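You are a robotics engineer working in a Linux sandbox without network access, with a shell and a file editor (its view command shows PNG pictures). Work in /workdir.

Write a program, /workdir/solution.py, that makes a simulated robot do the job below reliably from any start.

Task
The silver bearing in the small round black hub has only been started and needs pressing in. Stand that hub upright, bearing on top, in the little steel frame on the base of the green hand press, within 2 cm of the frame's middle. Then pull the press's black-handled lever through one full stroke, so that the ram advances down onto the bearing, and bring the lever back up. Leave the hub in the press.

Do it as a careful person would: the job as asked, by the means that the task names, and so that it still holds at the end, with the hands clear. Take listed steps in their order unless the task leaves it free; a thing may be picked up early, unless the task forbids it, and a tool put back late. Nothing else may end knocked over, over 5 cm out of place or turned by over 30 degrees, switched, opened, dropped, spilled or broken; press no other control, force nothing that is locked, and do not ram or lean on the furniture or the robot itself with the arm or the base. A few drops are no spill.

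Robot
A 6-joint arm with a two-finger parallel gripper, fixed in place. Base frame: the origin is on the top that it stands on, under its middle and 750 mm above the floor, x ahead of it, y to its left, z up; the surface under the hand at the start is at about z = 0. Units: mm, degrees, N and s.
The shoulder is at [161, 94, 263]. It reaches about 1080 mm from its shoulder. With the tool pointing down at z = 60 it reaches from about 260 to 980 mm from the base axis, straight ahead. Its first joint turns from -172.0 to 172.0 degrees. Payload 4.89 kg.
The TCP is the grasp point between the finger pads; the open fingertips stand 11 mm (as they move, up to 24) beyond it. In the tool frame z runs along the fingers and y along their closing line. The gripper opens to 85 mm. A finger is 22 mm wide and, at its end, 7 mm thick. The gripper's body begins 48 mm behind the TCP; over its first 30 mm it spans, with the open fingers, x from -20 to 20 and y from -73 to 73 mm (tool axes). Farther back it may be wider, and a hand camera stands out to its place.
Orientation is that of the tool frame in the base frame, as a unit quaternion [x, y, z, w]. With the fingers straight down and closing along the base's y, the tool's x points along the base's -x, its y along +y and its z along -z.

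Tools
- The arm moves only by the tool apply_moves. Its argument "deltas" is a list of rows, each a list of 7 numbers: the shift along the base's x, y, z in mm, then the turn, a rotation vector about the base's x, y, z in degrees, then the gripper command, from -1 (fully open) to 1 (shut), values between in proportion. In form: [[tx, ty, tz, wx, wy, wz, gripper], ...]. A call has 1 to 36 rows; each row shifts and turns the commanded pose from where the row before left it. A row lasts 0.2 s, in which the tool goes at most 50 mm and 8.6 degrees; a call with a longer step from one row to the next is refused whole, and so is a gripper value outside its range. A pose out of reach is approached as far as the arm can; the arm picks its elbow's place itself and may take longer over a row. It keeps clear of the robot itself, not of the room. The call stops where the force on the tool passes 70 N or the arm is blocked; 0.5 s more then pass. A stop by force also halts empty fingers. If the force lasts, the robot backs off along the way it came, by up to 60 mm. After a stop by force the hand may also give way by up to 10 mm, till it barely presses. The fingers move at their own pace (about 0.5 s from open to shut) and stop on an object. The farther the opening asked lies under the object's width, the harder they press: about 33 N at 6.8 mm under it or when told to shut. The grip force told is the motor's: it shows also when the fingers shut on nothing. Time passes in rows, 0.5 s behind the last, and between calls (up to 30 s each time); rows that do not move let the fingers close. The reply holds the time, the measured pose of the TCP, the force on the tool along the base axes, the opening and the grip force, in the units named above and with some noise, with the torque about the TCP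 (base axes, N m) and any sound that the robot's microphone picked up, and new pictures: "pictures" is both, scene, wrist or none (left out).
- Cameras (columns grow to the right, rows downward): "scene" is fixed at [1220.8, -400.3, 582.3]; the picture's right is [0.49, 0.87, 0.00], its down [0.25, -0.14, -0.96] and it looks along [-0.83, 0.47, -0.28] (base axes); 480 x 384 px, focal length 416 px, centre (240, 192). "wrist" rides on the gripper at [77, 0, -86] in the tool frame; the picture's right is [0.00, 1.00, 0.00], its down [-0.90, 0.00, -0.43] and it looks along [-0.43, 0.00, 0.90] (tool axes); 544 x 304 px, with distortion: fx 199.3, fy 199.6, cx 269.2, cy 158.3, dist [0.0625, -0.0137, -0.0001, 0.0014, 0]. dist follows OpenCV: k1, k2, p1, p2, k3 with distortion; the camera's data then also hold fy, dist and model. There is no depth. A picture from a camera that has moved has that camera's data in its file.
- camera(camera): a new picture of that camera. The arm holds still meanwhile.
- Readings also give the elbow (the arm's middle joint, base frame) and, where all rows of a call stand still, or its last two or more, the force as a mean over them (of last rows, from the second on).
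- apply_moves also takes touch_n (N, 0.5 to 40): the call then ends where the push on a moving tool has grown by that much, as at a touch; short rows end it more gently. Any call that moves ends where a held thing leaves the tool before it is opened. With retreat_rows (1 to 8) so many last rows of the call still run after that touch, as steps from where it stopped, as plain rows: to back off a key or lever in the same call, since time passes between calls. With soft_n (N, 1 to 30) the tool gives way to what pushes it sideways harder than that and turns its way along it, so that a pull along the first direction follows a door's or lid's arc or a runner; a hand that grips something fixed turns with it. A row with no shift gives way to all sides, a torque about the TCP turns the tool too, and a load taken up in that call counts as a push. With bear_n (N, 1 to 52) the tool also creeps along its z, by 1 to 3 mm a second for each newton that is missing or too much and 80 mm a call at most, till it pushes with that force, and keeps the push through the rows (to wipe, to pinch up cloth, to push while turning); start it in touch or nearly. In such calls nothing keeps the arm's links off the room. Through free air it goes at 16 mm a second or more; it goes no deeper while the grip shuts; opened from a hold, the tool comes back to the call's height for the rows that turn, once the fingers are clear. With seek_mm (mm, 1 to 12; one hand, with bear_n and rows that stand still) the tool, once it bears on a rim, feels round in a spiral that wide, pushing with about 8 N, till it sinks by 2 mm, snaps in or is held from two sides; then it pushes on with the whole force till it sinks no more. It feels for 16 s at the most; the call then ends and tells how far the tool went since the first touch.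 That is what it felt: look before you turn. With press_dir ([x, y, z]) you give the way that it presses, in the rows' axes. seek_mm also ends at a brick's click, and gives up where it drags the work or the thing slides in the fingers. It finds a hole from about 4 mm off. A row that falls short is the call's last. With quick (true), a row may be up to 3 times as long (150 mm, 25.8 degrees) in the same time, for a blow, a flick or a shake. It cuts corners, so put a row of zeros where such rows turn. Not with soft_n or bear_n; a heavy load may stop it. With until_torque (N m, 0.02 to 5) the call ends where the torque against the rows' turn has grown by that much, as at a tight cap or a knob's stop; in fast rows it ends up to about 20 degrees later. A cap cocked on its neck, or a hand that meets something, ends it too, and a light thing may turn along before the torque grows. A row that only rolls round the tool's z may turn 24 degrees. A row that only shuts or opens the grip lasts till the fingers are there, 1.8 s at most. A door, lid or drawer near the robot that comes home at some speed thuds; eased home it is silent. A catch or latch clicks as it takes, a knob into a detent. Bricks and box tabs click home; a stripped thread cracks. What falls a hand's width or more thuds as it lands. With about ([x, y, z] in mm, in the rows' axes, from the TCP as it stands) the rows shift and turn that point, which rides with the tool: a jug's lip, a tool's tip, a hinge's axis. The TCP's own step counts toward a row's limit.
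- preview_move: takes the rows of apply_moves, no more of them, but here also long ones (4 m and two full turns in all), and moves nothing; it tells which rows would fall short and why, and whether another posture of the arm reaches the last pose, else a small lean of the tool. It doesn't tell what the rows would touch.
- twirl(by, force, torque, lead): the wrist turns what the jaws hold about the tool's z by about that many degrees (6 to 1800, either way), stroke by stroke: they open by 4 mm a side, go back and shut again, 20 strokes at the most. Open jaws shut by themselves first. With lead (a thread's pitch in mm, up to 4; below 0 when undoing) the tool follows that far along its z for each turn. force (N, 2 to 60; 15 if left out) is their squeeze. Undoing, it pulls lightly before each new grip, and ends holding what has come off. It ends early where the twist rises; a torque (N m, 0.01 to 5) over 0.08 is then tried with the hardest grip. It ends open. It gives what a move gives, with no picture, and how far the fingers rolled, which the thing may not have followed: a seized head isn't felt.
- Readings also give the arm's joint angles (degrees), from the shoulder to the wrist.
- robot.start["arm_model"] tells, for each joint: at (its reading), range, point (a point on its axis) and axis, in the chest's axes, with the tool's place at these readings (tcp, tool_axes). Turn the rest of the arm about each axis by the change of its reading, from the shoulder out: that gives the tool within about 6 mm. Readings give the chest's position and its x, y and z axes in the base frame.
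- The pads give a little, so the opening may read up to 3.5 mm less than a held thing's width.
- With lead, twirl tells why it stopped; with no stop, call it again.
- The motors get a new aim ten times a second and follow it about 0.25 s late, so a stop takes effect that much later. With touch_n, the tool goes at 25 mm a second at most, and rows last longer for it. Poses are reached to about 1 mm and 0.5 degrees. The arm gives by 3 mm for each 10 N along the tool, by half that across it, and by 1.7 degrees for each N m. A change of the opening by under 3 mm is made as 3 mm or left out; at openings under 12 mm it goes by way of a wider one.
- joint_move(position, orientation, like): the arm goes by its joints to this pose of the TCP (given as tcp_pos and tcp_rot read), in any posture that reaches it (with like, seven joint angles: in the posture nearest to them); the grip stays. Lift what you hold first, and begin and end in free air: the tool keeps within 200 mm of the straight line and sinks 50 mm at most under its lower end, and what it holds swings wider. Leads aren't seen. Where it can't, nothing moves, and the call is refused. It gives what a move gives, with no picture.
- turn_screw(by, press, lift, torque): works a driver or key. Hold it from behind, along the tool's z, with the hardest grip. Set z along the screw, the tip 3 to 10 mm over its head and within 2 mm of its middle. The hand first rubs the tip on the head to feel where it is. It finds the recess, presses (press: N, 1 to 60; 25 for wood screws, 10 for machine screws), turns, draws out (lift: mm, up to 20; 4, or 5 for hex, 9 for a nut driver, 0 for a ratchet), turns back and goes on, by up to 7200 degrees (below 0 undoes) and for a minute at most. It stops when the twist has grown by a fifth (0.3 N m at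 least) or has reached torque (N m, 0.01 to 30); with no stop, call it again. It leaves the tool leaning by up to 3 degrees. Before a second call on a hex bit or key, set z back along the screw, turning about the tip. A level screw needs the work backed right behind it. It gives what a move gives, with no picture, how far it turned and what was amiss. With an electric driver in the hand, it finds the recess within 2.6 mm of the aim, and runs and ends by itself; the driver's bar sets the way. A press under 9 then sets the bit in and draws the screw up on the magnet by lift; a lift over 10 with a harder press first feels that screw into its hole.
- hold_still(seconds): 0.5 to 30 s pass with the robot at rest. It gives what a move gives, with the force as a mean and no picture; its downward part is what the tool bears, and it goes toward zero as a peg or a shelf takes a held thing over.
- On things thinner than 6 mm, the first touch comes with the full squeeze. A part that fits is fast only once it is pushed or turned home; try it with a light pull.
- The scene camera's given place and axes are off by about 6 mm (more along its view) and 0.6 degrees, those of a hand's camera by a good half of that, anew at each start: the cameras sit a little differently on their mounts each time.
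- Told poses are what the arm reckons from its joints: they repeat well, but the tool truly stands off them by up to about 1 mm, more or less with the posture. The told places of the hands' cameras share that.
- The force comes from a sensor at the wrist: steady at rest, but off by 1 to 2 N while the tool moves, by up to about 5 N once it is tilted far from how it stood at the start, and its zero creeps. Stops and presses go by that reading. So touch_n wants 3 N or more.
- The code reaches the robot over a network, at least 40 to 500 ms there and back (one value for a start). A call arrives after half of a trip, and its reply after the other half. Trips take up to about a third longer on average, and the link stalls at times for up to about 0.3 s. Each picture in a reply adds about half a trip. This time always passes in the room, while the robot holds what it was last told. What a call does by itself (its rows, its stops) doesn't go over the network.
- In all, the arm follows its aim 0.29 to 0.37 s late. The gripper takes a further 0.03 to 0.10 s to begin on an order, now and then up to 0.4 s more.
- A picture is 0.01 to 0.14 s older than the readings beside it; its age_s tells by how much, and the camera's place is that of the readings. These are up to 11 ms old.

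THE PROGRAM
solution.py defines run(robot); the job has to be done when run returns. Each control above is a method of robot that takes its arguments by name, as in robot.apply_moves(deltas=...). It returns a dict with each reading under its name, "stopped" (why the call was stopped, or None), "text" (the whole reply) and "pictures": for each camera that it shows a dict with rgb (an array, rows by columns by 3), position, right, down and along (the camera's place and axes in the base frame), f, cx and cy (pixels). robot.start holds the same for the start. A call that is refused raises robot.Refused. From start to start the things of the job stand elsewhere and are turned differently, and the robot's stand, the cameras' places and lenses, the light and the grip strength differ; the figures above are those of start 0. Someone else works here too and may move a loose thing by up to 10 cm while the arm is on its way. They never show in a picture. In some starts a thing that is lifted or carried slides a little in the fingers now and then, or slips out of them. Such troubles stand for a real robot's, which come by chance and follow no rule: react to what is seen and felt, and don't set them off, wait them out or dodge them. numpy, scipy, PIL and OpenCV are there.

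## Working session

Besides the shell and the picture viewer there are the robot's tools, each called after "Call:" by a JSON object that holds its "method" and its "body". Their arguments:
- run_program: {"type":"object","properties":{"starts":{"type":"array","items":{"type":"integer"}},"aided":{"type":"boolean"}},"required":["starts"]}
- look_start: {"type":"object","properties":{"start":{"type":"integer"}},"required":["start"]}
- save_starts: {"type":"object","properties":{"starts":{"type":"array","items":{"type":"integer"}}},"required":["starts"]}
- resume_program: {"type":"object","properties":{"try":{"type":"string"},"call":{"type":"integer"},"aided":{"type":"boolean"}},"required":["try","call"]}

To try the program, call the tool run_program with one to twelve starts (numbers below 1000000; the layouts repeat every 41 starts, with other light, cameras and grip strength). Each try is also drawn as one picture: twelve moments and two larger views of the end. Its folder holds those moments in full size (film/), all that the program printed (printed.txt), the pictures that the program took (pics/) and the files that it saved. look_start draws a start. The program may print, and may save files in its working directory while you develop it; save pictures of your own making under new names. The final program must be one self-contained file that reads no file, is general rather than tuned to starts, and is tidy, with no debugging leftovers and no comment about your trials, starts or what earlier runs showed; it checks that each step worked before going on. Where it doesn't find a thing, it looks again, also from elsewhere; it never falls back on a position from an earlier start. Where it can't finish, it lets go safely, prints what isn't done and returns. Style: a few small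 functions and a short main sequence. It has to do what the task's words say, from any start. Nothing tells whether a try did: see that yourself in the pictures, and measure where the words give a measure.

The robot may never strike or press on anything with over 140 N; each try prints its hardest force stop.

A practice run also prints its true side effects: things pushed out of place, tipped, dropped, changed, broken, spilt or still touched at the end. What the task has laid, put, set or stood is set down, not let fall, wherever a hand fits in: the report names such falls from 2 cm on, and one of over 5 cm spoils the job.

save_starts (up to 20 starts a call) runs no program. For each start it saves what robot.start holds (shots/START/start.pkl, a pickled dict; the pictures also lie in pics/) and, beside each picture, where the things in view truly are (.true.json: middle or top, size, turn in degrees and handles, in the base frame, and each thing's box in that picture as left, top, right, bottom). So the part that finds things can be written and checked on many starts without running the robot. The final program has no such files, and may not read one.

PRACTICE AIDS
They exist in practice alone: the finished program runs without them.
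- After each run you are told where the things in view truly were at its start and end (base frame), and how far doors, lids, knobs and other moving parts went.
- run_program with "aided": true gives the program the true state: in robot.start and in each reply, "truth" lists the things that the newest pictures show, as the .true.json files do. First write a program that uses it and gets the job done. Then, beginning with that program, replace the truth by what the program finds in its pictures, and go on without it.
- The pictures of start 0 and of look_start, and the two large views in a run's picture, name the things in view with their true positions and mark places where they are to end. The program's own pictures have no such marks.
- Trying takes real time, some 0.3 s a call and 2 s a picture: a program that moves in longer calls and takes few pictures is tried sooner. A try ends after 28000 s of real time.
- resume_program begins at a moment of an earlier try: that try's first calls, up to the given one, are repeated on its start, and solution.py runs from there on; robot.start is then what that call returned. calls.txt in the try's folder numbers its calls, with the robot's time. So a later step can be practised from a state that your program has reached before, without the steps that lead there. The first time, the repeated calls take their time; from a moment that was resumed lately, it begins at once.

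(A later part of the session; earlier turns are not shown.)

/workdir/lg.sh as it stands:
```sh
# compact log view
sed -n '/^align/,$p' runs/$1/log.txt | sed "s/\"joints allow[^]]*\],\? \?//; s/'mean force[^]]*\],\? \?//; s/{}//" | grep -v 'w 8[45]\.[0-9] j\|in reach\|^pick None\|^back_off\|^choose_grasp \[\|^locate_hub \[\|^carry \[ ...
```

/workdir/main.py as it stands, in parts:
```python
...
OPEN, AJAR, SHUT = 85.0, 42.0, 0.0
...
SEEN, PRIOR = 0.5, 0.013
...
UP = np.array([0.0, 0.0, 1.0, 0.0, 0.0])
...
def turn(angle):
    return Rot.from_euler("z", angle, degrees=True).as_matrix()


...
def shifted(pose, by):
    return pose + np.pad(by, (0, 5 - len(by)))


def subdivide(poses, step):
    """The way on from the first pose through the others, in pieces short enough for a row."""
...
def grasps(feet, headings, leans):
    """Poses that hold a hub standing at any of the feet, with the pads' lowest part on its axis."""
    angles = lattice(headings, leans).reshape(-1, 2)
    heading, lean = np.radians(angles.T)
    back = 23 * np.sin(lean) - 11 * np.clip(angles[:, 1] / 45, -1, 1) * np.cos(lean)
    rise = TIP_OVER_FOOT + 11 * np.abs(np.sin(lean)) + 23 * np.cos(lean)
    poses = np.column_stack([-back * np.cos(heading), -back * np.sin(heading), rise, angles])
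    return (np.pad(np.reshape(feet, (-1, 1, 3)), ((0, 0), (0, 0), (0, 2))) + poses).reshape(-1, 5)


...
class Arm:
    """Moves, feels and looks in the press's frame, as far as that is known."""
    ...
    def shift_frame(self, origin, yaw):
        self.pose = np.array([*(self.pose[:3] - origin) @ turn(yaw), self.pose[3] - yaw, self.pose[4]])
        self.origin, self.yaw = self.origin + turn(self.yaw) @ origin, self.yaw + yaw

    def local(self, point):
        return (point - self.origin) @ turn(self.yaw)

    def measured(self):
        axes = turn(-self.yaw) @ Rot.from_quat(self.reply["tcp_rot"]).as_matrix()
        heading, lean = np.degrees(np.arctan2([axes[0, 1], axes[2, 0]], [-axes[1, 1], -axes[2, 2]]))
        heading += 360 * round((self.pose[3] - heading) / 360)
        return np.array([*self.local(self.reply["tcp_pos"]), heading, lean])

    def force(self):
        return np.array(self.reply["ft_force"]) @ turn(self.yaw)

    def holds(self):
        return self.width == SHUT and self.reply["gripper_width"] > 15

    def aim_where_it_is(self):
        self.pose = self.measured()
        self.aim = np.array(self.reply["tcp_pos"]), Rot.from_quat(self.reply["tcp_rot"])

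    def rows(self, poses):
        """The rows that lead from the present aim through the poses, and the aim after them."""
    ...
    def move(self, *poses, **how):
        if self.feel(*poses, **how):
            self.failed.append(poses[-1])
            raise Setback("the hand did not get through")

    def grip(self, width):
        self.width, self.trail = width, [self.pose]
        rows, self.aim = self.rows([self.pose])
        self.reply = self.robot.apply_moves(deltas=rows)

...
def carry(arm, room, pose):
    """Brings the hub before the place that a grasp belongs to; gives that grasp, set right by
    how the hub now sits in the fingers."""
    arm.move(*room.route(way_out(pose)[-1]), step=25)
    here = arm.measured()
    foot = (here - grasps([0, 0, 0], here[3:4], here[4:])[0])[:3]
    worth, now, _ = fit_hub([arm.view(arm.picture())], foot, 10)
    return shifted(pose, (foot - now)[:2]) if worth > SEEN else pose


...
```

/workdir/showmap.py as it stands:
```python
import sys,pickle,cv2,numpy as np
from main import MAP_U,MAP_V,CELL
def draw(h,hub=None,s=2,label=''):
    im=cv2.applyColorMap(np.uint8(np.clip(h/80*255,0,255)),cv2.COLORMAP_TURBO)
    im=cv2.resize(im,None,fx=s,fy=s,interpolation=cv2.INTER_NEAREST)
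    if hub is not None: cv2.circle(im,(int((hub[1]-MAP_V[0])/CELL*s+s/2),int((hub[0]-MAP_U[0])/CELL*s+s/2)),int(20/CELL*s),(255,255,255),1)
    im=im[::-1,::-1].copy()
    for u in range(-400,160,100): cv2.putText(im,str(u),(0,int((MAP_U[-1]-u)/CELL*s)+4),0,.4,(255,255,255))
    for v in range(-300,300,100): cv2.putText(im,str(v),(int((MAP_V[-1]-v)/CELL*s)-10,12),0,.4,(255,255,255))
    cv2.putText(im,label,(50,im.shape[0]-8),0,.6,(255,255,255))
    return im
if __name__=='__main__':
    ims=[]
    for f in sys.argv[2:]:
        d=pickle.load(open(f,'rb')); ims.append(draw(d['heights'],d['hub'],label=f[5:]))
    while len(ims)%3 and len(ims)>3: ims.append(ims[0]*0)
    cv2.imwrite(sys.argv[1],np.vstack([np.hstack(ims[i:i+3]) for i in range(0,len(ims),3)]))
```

View /workdir/runs/012_start9/film.png

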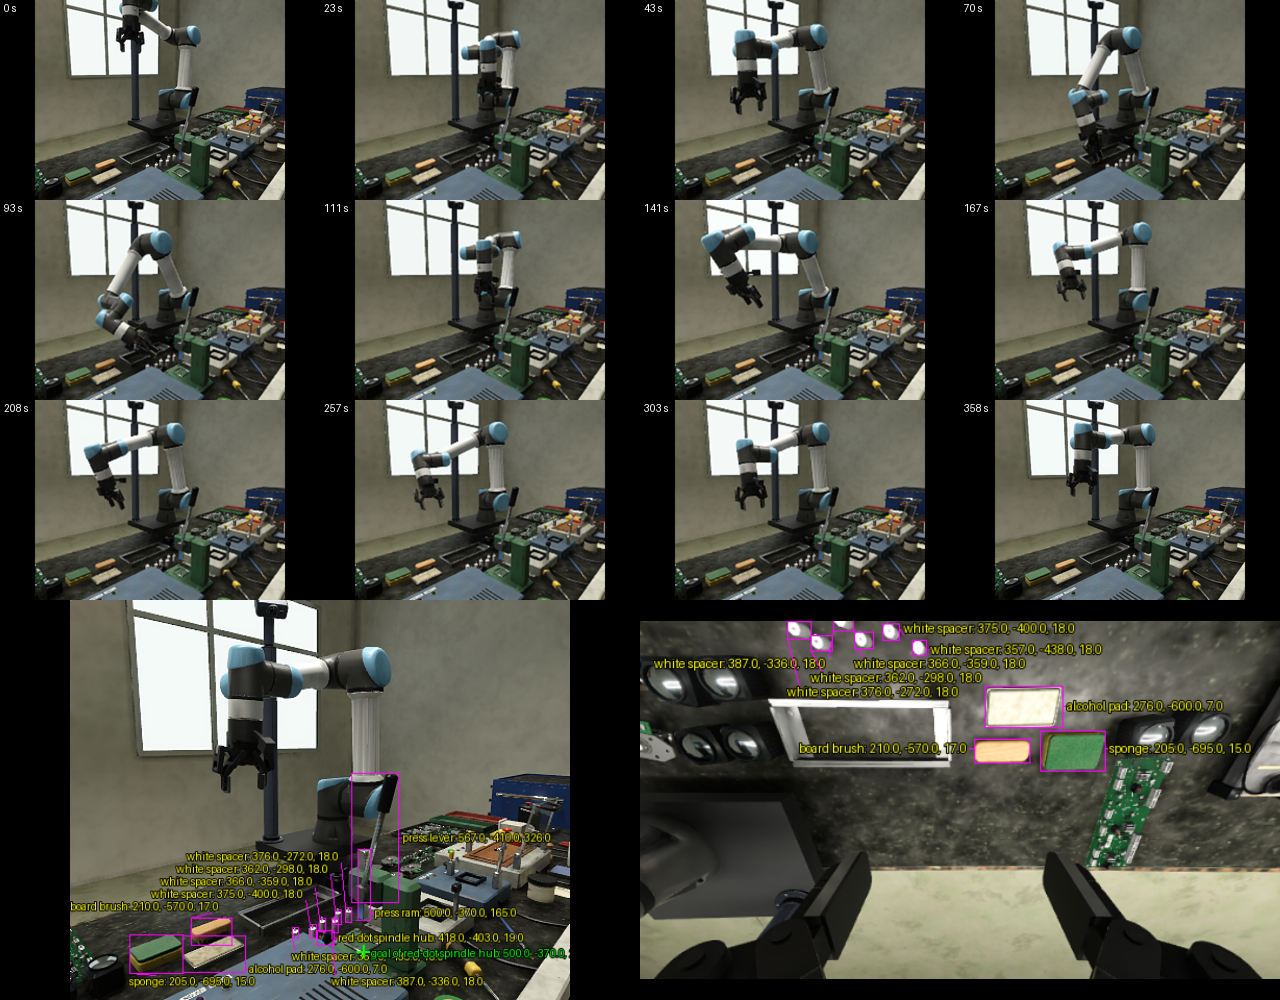

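```bash
cd /workdir && cat > e7.py <<'E'
import re,glob,numpy as np
for r in sorted(glob.glob('runs/01[012]_*')):
    L=open(r+'/log.txt').read().split('\n'); truth=None; held=None
    for l in L:
        m=re.search(r'pic \[\(\[.*\], (\d+)\)\] \| (\[.*\])',l)
        if m:
            truth=np.array(eval(m[2]))
            if held is not None:
                h=np.radians(aim[3]); d=truth-at
                print('   later fwd %.1f side %.1f z %.1f tilt %s t+%.1f'%(d[0]*np.cos(h)+d[1]*np.sin(h), -d[0]*np.sin(h)+d[1]*np.cos(h), d[2], m[1], t-held),end='')
        m=re.search(r'# \d+ ([\d.]+) (\d+) at (\[.*?\]) aim (\[.*?\]).* w ([\d.]+) j',l)
        if m:
            t=float(m[1]); at=np.array(eval(m[3])); aim=np.array(eval(m[4])); w=float(m[5])
            if held is None and 27<w<34 and at[2]<70:
                held=t; h=np.radians(aim[3]); d=truth-at
                print('\n',r[5:],'lean %d w %.1f fwd %.1f side %.1f z %.1f'%(aim[4],w,d[0]*np.cos(h)+d[1]*np.sin(h), -d[0]*np.sin(h)+d[1]*np.cos(h), d[2]),end='')
            elif held is not None and not 20<w<36:
                if w<20: print('   LOST t+%.1f'%(t-held),end='')
                held=None
E
python3 e7.py
```

```text
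 010_start0 lean 0 w 30.8 fwd 2.1 side 1.1 z -32.9   later fwd 2.1 side 0.6 z -32.6 tilt 0 t+4.9
 010_start0 lean 58 w 30.8 fwd 14.2 side 1.0 z -31.3   later fwd 14.2 side -0.0 z -31.1 tilt 0 t+7.0
 010_start1 lean 10 w 30.4 fwd 2.0 side -1.0 z -34.5   later fwd 1.5 side -0.4 z -34.9 tilt 0 t+6.1
 010_start1 lean 58 w 30.8 fwd 11.5 side -0.1 z -31.0   later fwd 12.5 side -0.8 z -31.2 tilt 0 t+7.1
 010_start12 lean 0 w 30.4 fwd 2.9 side 0.3 z -32.8   later fwd 2.2 side 0.3 z -32.9 tilt 0 t+14.7
 010_start12 lean 10 w 30.8 fwd 0.9 side 0.4 z -34.2   later fwd 0.4 side 0.1 z -34.2 tilt 1 t+12.5
 010_start12 lean 10 w 30.8 fwd 1.2 side -0.8 z -34.5   later fwd 1.9 side 0.1 z -34.5 tilt 0 t+10.0
 010_start12 lean 10 w 30.8 fwd 1.5 side -0.4 z -34.5   later fwd 1.3 side -0.2 z -34.3 tilt 0 t+8.4
 010_start12 lean 58 w 30.8 fwd 14.3 side -0.3 z -31.3
 010_start12 lean 0 w 30.1 fwd -0.4 side -0.8 z -32.8   LOST t+10.7
 010_start12 lean 10 w 30.8 fwd 2.4 side -0.6 z -34.0   later fwd 2.4 side 0.4 z -34.2 tilt 0 t+12.5
 010_start22 lean -10 w 30.4 fwd -0.2 side -0.1 z -34.4   later fwd 0.2 side -0.5 z -34.1 tilt 0 t+11.3
 010_start22 lean 58 w 30.4 fwd 12.1 side 0.5 z -30.9   later fwd 11.7 side 0.0 z -31.0 tilt 0 t+3.0
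 011_start12 lean -10 w 30.8 fwd -0.9 side -0.2 z -34.1   later fwd -1.7 side 0.6 z -37.2 tilt 0 t+8.5
 011_start12 lean 58 w 30.8 fwd 13.7 side 0.3 z -30.7   later fwd 13.2 side -0.3 z -30.8 tilt 0 t+7.8
 011_start18 lean 58 w 30.8 fwd 15.3 side -0.7 z -30.9   later fwd 15.1 side -0.4 z -31.4 tilt 0 t+5.9
 011_start2 lean 58 w 30.9 fwd 11.0 side -0.1 z -31.4   later fwd 11.3 side 0.3 z -31.4 tilt 0 t+4.0
 011_start24 lean 10 w 30.9 fwd 1.4 side 0.0 z -34.1   later fwd 1.5 side -0.3 z -33.8 tilt 0 t+5.7
 011_start24 lean 58 w 30.0 fwd 12.7 side 0.4 z -30.6   LOST t+3.3
 011_start24 lean 58 w 30.9 fwd 14.3 side -0.0 z -31.0   later fwd 13.5 side -0.2 z -31.9 tilt 0 t+4.7
 011_start4 lean 58 w 30.8 fwd 15.0 side 0.3 z -31.5   later fwd 15.2 side 0.0 z -31.1 tilt 0 t+3.5
 011_start8 lean -10 w 30.7 fwd 0.5 side -1.1 z -34.1   later fwd -0.6 side 0.5 z -34.1 tilt 0 t+8.3
 011_start8 lean 58 w 30.7 fwd 16.7 side 0.3 z -30.6   later fwd 16.8 side 0.4 z -31.0 tilt 0 t+5.6
 012_start10 lean 30 w 30.1 fwd 5.2 side -1.4 z -35.4   later fwd 5.4 side -0.2 z -34.7 tilt 1 t+4.8
 012_start10 lean 58 w 30.1 fwd 12.4 side -1.4 z -30.3   later fwd 12.6 side -0.1 z -30.1 tilt 0 t+4.5
 012_start11 lean -20 w 30.8 fwd -3.0 side -0.1 z -35.4   later fwd -2.2 side -0.6 z -35.7 tilt 1 t+5.9
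 012_start11 lean 58 w 30.8 fwd 10.0 side -0.8 z -30.8   later fwd 10.1 side 0.1 z -30.8 tilt 0 t+3.9
 012_start13 lean 30 w 30.5 fwd 5.2 side -1.2 z -35.2   later fwd 5.8 side -0.3 z -35.4 tilt 0 t+5.0
 012_start13 lean 58 w 30.7 fwd 14.0 side -1.2 z -31.2   later fwd 13.8 side 0.2 z -30.9 tilt 0 t+5.5
 012_start14 lean 30 w 30.8 fwd 5.2 side -1.1 z -34.7   later fwd 5.4 side -0.9 z -34.1 tilt 0 t+4.0
 012_start14 lean 58 w 30.8 fwd 13.9 side -1.4 z -30.7   later fwd 14.3 side -0.4 z -30.3 tilt 0 t+5.3
 012_start15 lean 20 w 30.8 fwd 2.7 side -1.3 z -34.7   later fwd 2.5 side 0.1 z -34.7 tilt 0 t+5.6
 012_start15 lean 58 w 30.0 fwd 13.7 side -0.6 z -31.7   later fwd 13.7 side -0.5 z -32.6 tilt 1 t+6.9
 012_start18 lean 58 w 30.8 fwd 15.2 side 0.1 z -30.7   later fwd 16.2 side -0.2 z -30.8 tilt 0 t+5.1
 012_start3 lean 10 w 30.8 fwd 2.1 side -0.4 z -34.3   later fwd 2.2 side 0.3 z -33.8 tilt 0 t+3.7
 012_start3 lean 58 w 30.8 fwd 13.9 side 0.9 z -31.3   later fwd 14.4 side -0.2 z -31.2 tilt 0 t+3.8
 012_start6 lean 20 w 30.7 fwd 2.7 side -1.4 z -35.4   later fwd 3.3 side -0.1 z -34.6 tilt 0 t+4.8
 012_start6 lean 58 w 30.7 fwd 13.9 side -0.7 z -31.4   later fwd 15.2 side -0.9 z -32.1 tilt 0 t+5.1
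 012_start7 lean 20 w 30.8 fwd 4.2 side 0.4 z -35.4   later fwd 4.7 side -0.2 z -36.7 tilt 1 t+5.6
 012_start7 lean 58 w 30.8 fwd 15.8 side 0.7 z -31.4   LOST t+1.6
 012_start7 lean 58 w 30.0 fwd 16.0 side 0.5 z -31.2   LOST t+4.9
 012_start9 lean 20 w 30.4 fwd 4.5 side -0.2 z -35.0   later fwd 4.6 side 0.2 z -34.7 tilt 0 t+4.5
 012_start9 lean 58 w 30.4 fwd 16.1 side 0.5 z -30.5   LOST t+4.4
```

```bash
cd /workdir && sed -n '86,92p' runs/012_start9/calls.txt | cut -c1-900; ls runs/012_start9/pics | sed -n '36,50p' | tr '\n' ' '; bash lg.sh 012_start18 | head -24; python3 showmap.py /tmp/m.png runs/012_start9/map*.pkl runs/012_start7/map142.pkl
```

```text
86 86.8 s apply_moves
87 88.2 s apply_moves
88 88.4 s preview_move
89 88.7 s preview_move
90 91.2 s apply_moves
91 92.9 s apply_moves
92 94.5 s apply_moves
054_wrist.png 057_wrist.json 057_wrist.png 061_wrist.json 061_wrist.png 064_wrist.json 064_wrist.png 068_wrist.json 068_wrist.png 071_wrist.json 071_wrist.png 077_wrist.json 077_wrist.png 087_wrist.json 087_wrist.png align [685.5,-48.7,0] 44.85 [2.9,1.8,3,0.3,0,0.1]
best [-361.7,94.5,31,0,58] gap -0.0 31
best [-351.2,93.9,34.9,10,20] gap 1.7 432
fit_hub 1 near [-348,94.5,0] -> [-348.1,93.6,4] tilt 1.0 worth 1.03   # 62 T tilt 0)] | [-348,93.3,0]
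pick SETBACK the fingers did not close on the hub's boss
best [-368.8,-6.8,31,30,58] gap 7.8 31
fit_hub 1 near [-357,0,0] -> [-356.7,-1.8,2] tilt 1.1 worth 1.07   # 120 T tilt 0)] | [-355.5,-0.8,0]
best [-13.7,0,56,0,58] gap 3.5 7
fit_hub 1 near [-70.1,0.9,52.8] -> [-69.1,1.1,53.3] tilt 0.5 worth 1.04   # 127 T tilt 0)] | [-67.7,0.7,53]
lower -0.31667213508439573
fit_hub 2 near [0,0,25] -> [1,0.2,25] tilt 0.0 worth 0.90   # 138 T tilt 0)] | [0.9,0.1,25]
fit_hub 2 near [0,0,25] -> [0.9,0.5,31] tilt 0.5 worth 0.68
inspect_seat (array([ 1.  , 0.25,25.  ]),True_,False_)
stroke True
fit_hub 2 near [0,0,25] -> [0.2,-0.5,21] tilt 1.6 worth 0.82   # 175 T tilt 0)] | [0.9,0.1,25]
fit_hub 2 near [0,0,25] -> [0.9,0.1,26.5] tilt 1.6 worth 1.01
inspect_seat (array([ 0.93820367, 0.14514002,26.50837645]),True_,True_)
```

View /tmp/m.png

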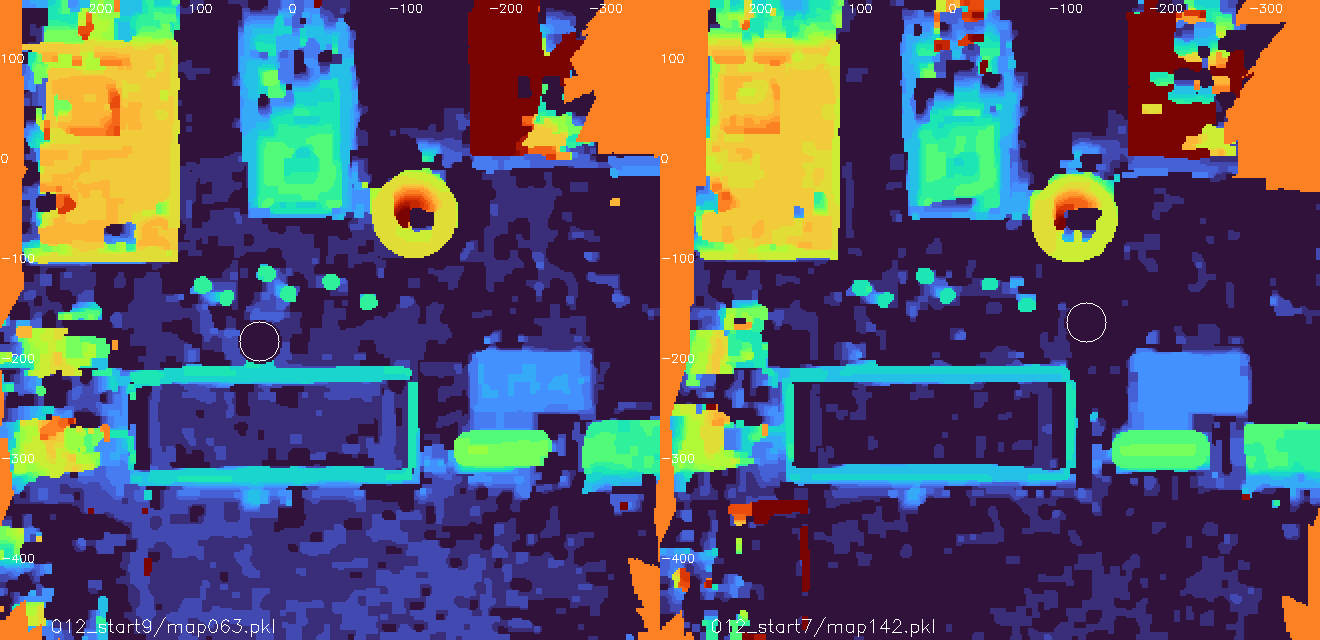

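```bash
cd /workdir && cp main.py main_v3.py && cat main.py > solution.py && cat >> solution.py <<'E'

def run(robot):
    arm = Arm(robot); arm.shift_frame(np.array([499.1,-369.8,0]), -0.54); arm.width = SHUT
    arm.pose[3] = 95; arm.aim_where_it_is()
    way = subdivide([arm.pose, np.array([-154.2,-123.1,96,95,58]), np.array([-110,0,96,0,58]), np.array([-83.7,0,96,0,58])], 25)
    for p in way:
        rows, arm.aim = arm.rows([p]); arm.pose = p
        r = arm.reply = robot.apply_moves(deltas=rows, pictures="wrist")
        t = [(np.round(arm.local(np.array(t['centre'])) - [0,0,11] - arm.measured()[:3]) @ turn(p[3]), t.get('tilt')) for t in r['truth'] if 'spindle' in t['name']]
        print(np.round(p), r['gripper_width'], r['ft_force'], [(np.round(a,1).tolist(), b) for a, b in t], r['stopped'])
        if r['stopped']: break
E
```

```text
(no output)
```

Call:
{"method": "resume_program", "body": {"try": "012_start9", "call": 87, "aided": true}}

```text
start 9: the program ran to its end; ended at 95 s after 6 calls; force stops 0; side effects: hub tipped; spacer tipped; spacer tipped; spacer was pushed out of place; spacer was pushed out of place; hub was dropped, not set down; picture: runs/013_start9/film.png
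truly, at the start (base frame, mm): red-dot spindle hub middle [319.0, -330.0, 11.0], turned -90.0 degrees; press anvil top [500.0, -370.0, 25.0], turned -90.0 degrees; press lever middle [567.0, -410.0, 326.0], turned to -0.0 degrees (shut 0.0, open 110.0)
truly, at the end (base frame, mm): red-dot spindle hub middle [374.0, -422.0, 17.0], turned -92.0 degrees; press anvil top [500.0, -370.0, 25.0], turned -90.0 degrees; press lever middle [567.0, -410.0, 326.0], turned to -0.0 degrees (shut 0.0, open 110.0); white spacer middle [336.0, -452.0, 8.0], turned -55.0 degrees; lid middle [444.0, -485.0, 41.0], turned -90.0 degrees; white spacer middle [379.0, -376.0, 8.0], turned 2.0 degrees; parts tub middle [444.0, -485.0, 21.0], turned -90.0 degrees; white spacer middle [366.0, -359.0, 18.0], turned -90.0 degrees; white spacer middle [387.0, -336.0, 18.0], turned -90.0 degrees; white spacer middle [362.0, -298.0, 18.0], turned -90.0 degrees; press ram middle [500.0, -370.0, 165.0], slid to 0.0 (shut 0.0, open 50.0); alcohol pad middle [276.0, -600.0, 7.0], turned -90.0 degrees; white spacer middle [376.0, -272.0, 18.0], turned -90.0 degrees; board brush middle [210.0, -570.0, 17.0], turned -90.0 degrees; lamp head middle [315.0, -165.0, 28.0], turned -87.0 degrees; sponge middle [205.0, -695.0, 15.0]
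truly, parts that move: press lever turns from 0 (shut) to 110 (open) degrees: -0 at the start, -0 to -0 on the way, -0 at the end; press ram slides from 0 (shut) to 50 (open) mm: 0 at the start, 0 to 0 on the way, 0 at the end; motor clamp pads slides from 0 (shut) to 4 (open) mm: -0 at the start, -0 to -0 on the way, -0 at the end; curing box drawer slides from 0 (shut) to 170 (open) mm: 0 at the start, 0 to 0 on the way, 0 at the end; curing box start button slides from 0 (shut) to 4 (open) mm: -0 at the start, -0 to -0 on the way, -0 at the end; red-dot hub bearing slides from 0 (shut) to 7 (open) mm: 0 at the start, 0 to 0 on the way, 0 at the end; colour dial turns from 0 (shut) to 200 (open) degrees: 0 at the start, 0 to 0 on the way, 0 at the end
[-154. -123.   96.   95.   58.] 30.4 [-0.3, -0.3, -1.0] [([17.0, -0.5, -31.0], 0)] None
[-151. -113.   96.   87.   58.] 30.4 [0.1, -0.6, -1.1] [([17.0, 0.9, -30.0], 1)] None
[-147. -103.   96.   79.   58.] 30.4 [0.1, -0.7, -0.6] [([16.3, 0.1, -31.0], 0)] None
[-143.  -92.   96.   71.   58.] 30.4 [-0.3, -0.8, -1.1] [([16.8, 0.4, -30.0], 0)] None
[-139.  -82.   96.   63.   58.] 23.6 [0.6, -0.8, 0.0] [([30.0, -10.7, -65.0], 168)] None
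[-136.  -72.   96.   55.   58.] 0.0 [0.1, 0.4, -0.6] [([30.2, 3.8, -90.0], 180)] stopped in row 1: the held thing left the tool; the commanded pose is now the measured one
```

```bash
cd /workdir && cat main.py > solution.py && cat >> solution.py <<'E'

def run(robot):
    arm = Arm(robot); arm.shift_frame(np.array([499.1,-369.8,0]), -0.54); arm.width = AJAR
    arm.pose[3] = 95; arm.aim_where_it_is()
    g = np.array([-154.8,-116.1,31,95,58])
    arm.move(g+50*UP, g, step=10, touch_n=8); arm.grip(SHUT); arm.move(g+50*UP, step=20)
    way = subdivide([arm.pose, g+65*UP, np.array([-110,0,96,0,58]), np.array([-83.7,0,96,0,58])], 25)
    for p in way:
        rows, arm.aim = arm.rows([p]); arm.pose = p
        r = arm.reply = robot.apply_moves(deltas=rows, pictures="wrist")
        t = [(np.round(arm.local(np.array(t['centre'])) - [0,0,11] - arm.measured()[:3]) @ turn(p[3]), t.get('tilt')) for t in r['truth'] if 'spindle' in t['name']]
        print(np.round(p), r['gripper_width'], r['ft_force'], [(np.round(a,1).tolist(), b) for a, b in t], r['stopped'])
        if r['stopped']: break
E
```

```text
(no output)
```

Call:
{"method": "resume_program", "body": {"try": "012_start9", "call": 84, "aided": true}}

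```text
start 9: the program ran to its end; ended at 105 s after 18 calls; force stops 0; side effects: hub is still touched; picture: runs/014_start9/film.png
truly, at the start (base frame, mm): red-dot spindle hub middle [319.0, -330.0, 11.0], turned -90.0 degrees; press anvil top [500.0, -370.0, 25.0], turned -90.0 degrees; press lever middle [567.0, -410.0, 326.0], turned to -0.0 degrees (shut 0.0, open 110.0)
truly, at the end (base frame, mm): red-dot spindle hub middle [425.0, -370.0, 73.0], turned -169.0 degrees; press anvil top [500.0, -370.0, 25.0], turned -90.0 degrees; press lever middle [567.0, -410.0, 326.0], turned to -0.0 degrees (shut 0.0, open 110.0); red-dot hub bearing middle [425.0, -370.0, 87.0], slid to 0.0 (shut 0.0, open 7.0); white spacer middle [387.0, -336.0, 18.0], turned -90.0 degrees; white spacer middle [378.0, -401.0, 18.0], turned -90.0 degrees; white spacer middle [366.0, -359.0, 18.0], turned -90.0 degrees; press ram middle [500.0, -370.0, 165.0], slid to 0.0 (shut 0.0, open 50.0); white spacer middle [357.0, -438.0, 18.0], turned -90.0 degrees; lid middle [444.0, -485.0, 41.0], turned -90.0 degrees; white spacer middle [376.0, -272.0, 18.0], turned -90.0 degrees; parts tub middle [444.0, -485.0, 21.0], turned -90.0 degrees; colour dial middle [455.0, -140.0, 64.0], turned to 0.0 degrees (shut 0.0, open 200.0); lamp head middle [315.0, -165.0, 28.0], turned -87.0 degrees; alcohol pad middle [276.0, -600.0, 7.0], turned -90.0 degrees; lamp head middle [225.0, -155.0, 28.0], turned -84.0 degrees
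truly, parts that move: press lever turns from 0 (shut) to 110 (open) degrees: -0 at the start, -0 to -0 on the way, -0 at the end; press ram slides from 0 (shut) to 50 (open) mm: 0 at the start, 0 to 0 on the way, 0 at the end; motor clamp pads slides from 0 (shut) to 4 (open) mm: -0 at the start, -0 to -0 on the way, -0 at the end; curing box drawer slides from 0 (shut) to 170 (open) mm: 0 at the start, 0 to 0 on the way, 0 at the end; curing box start button slides from 0 (shut) to 4 (open) mm: -0 at the start, -0 to -0 on the way, -0 at the end; red-dot hub bearing slides from 0 (shut) to 7 (open) mm: 0 at the start, 0 to 0 on the way, 0 at the end; colour dial turns from 0 (shut) to 200 (open) degrees: 0 at the start, 0 to 0 on the way, 0 at the end
[-155. -116.   96.   95.   58.] 30.4 [0.0, -0.4, -1.5] [([10.0, 0.1, -31.0], 0)] None
[-151. -106.   96.   87.   58.] 30.4 [0.5, -0.5, -1.0] [([9.0, -0.5, -31.0], 0)] None
[-147.  -97.   96.   79.   58.] 30.4 [-0.2, -0.6, -1.1] [([10.2, -0.1, -32.0], 0)] None
[-144.  -87.   96.   71.   58.] 30.4 [-0.3, -0.5, -1.3] [([9.5, 0.1, -31.0], 0)] None
[-140.  -77.   96.   63.   58.] 30.4 [0.4, -0.6, -0.4] [([10.3, -0.4, -32.0], 0)] None
[-136.  -68.   96.   55.   58.] 30.0 [0.0, -0.2, -0.6] [([10.0, -0.4, -33.0], 0)] None
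[-132.  -58.   96.   48.   58.] 30.0 [0.6, -0.6, -0.2] [([10.6, 0.2, -33.0], 0)] None
[-129.  -48.   96.   40.   58.] 30.0 [0.8, 0.1, -0.2] [([10.0, -0.5, -34.0], 0)] None
[-125.  -39.   96.   32.   58.] 30.0 [0.3, -0.3, -0.6] [([10.3, -0.5, -34.0], 0)] None
[-121.  -29.   96.   24.   58.] 30.0 [0.3, -0.6, -0.4] [([10.8, -0.4, -34.0], 0)] None
[-117.  -19.   96.   16.   58.] 30.0 [-0.1, -0.3, -0.3] [([10.2, -0.8, -34.0], 0)] None
[-114.  -10.   96.    8.   58.] 30.0 [0.7, -0.2, -0.4] [([10.0, -0.4, -34.0], 0)] None
[-110.    0.   96.    0.   58.] 30.0 [0.5, -0.5, -0.3] [([10.0, 0.0, -34.0], 0)] None
[-97.   0.  96.   0.  58.] 30.0 [0.5, 0.1, -0.5] [([10.0, 0.0, -34.0], 0)] None
[-84.   0.  96.   0.  58.] 30.0 [0.4, -0.1, 0.1] [([10.0, 0.0, -33.0], 0)] None
```

```bash
cd /workdir
cat > e8.py <<'E'
import re,glob,numpy as np
M=[];E=[]
for r in sorted(glob.glob('runs/01[12]_*')):
    L=open(r+'/log.txt').read().split('\n'); truth=None
    for l in L:
        if l.startswith('align'): M.append(eval(re.findall(r'\[.*?\]',l)[1]))
        m=re.search(r'pic \[\(\[.*\], (\d+)\)\] \| (\[.*\])',l)
        if m: truth=np.array(eval(m[2]))
        m=re.search(r'# \d+ ([\d.]+) (\d+) at (\[.*?\]) aim (\[.*?\]).* w ([\d.]+) j',l)
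        if m: at=np.array(eval(m[3])); aim=np.array(eval(m[4])); w=float(m[5])
        m=re.search(r'^fit_hub 1 near (\[.*?\]) -> (\[.*?\]) tilt ([\d.]+) worth ([\d.]+)',l)
        if m and float(m[4])>0.6:
            near,f=np.array(eval(m[1])),np.array(eval(m[2])); h,le=np.radians(aim[3:])
            R=np.array([[np.cos(h),-np.sin(h),0],[np.sin(h),np.cos(h),0],[0,0,1]])
            cam=at+R@np.array([77*np.cos(le)-86*np.sin(le),0,77*np.sin(le)+86*np.cos(le)])
            s=cam-f-[0,0,28]; p=f-s*(f[2]-truth[2])/s[2]
            if np.abs(f-truth).max()<8: E.append([aim[4]>50,w<35,*((f-truth)@R),*((p-truth)@R)[:2],*((near-truth)@R)[:2]])
np.set_printoptions(precision=1,suppress=True)
M=np.array(M);print(M.mean(0),M.std(0))
E=np.array(E)
for a in 0,1:
  for b in 0,1:
    e=E[(E[:,0]==a)&(E[:,1]==b),2:];print('lean' if a else 'steep','held' if b else 'free',len(e),e.mean(0),e.std(0))
E
python3 e8.py
```

```text
[ 1.2  0.7  1.6  0.2 -0.1  0.1] [1.2 1.5 2.5 0.2 0.3 0.1]
steep free 13 [-0.4  0.5  1.4 -0.9  0.5 -0.2  0.6] [0.7 0.6 1.6 1.4 0.6 1.1 0.9]
steep held 12 [-0.9  0.1  0.6 -0.9  0.1 -0.5  0.1] [2.1 0.9 2.  1.8 0.9 0.7 0.4]
lean free 19 [-0.2  0.2  1.6  0.3  0.2 -0.1  0.2] [1.8 0.6 1.4 1.5 0.6 1.6 1.2]
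lean held 14 [-0.1  0.3  0.4  0.1  0.3 -0.3  0.2] [1.5 0.6 1.  1.2 0.6 1.7 0.3]
```

```bash
cd /workdir && python3 - <<'E'
s=open('main.py').read()
s=s.replace('''    """Poses that hold a hub standing at any of the feet, with the pads' lowest part on its axis."""''','''    """Poses that hold a hub standing at any of the feet, its axis well within the pads."""''')
s=s.replace('''    back = 23 * np.sin(lean) - 11 * np.clip(angles[:, 1] / 45, -1, 1) * np.cos(lean)
''','''    back = 11 * np.sin(lean)
''')
s=s.replace('''    return shifted(pose, (foot - now)[:2]) if worth > SEEN else pose''','''    return shifted(pose, np.maximum(foot - now, [-10, -10, 0])) if worth > SEEN else pose''')
open('main.py','w').write(s)
E
cat main.py wrap.py > solution.py
```

```text
(no output)
```

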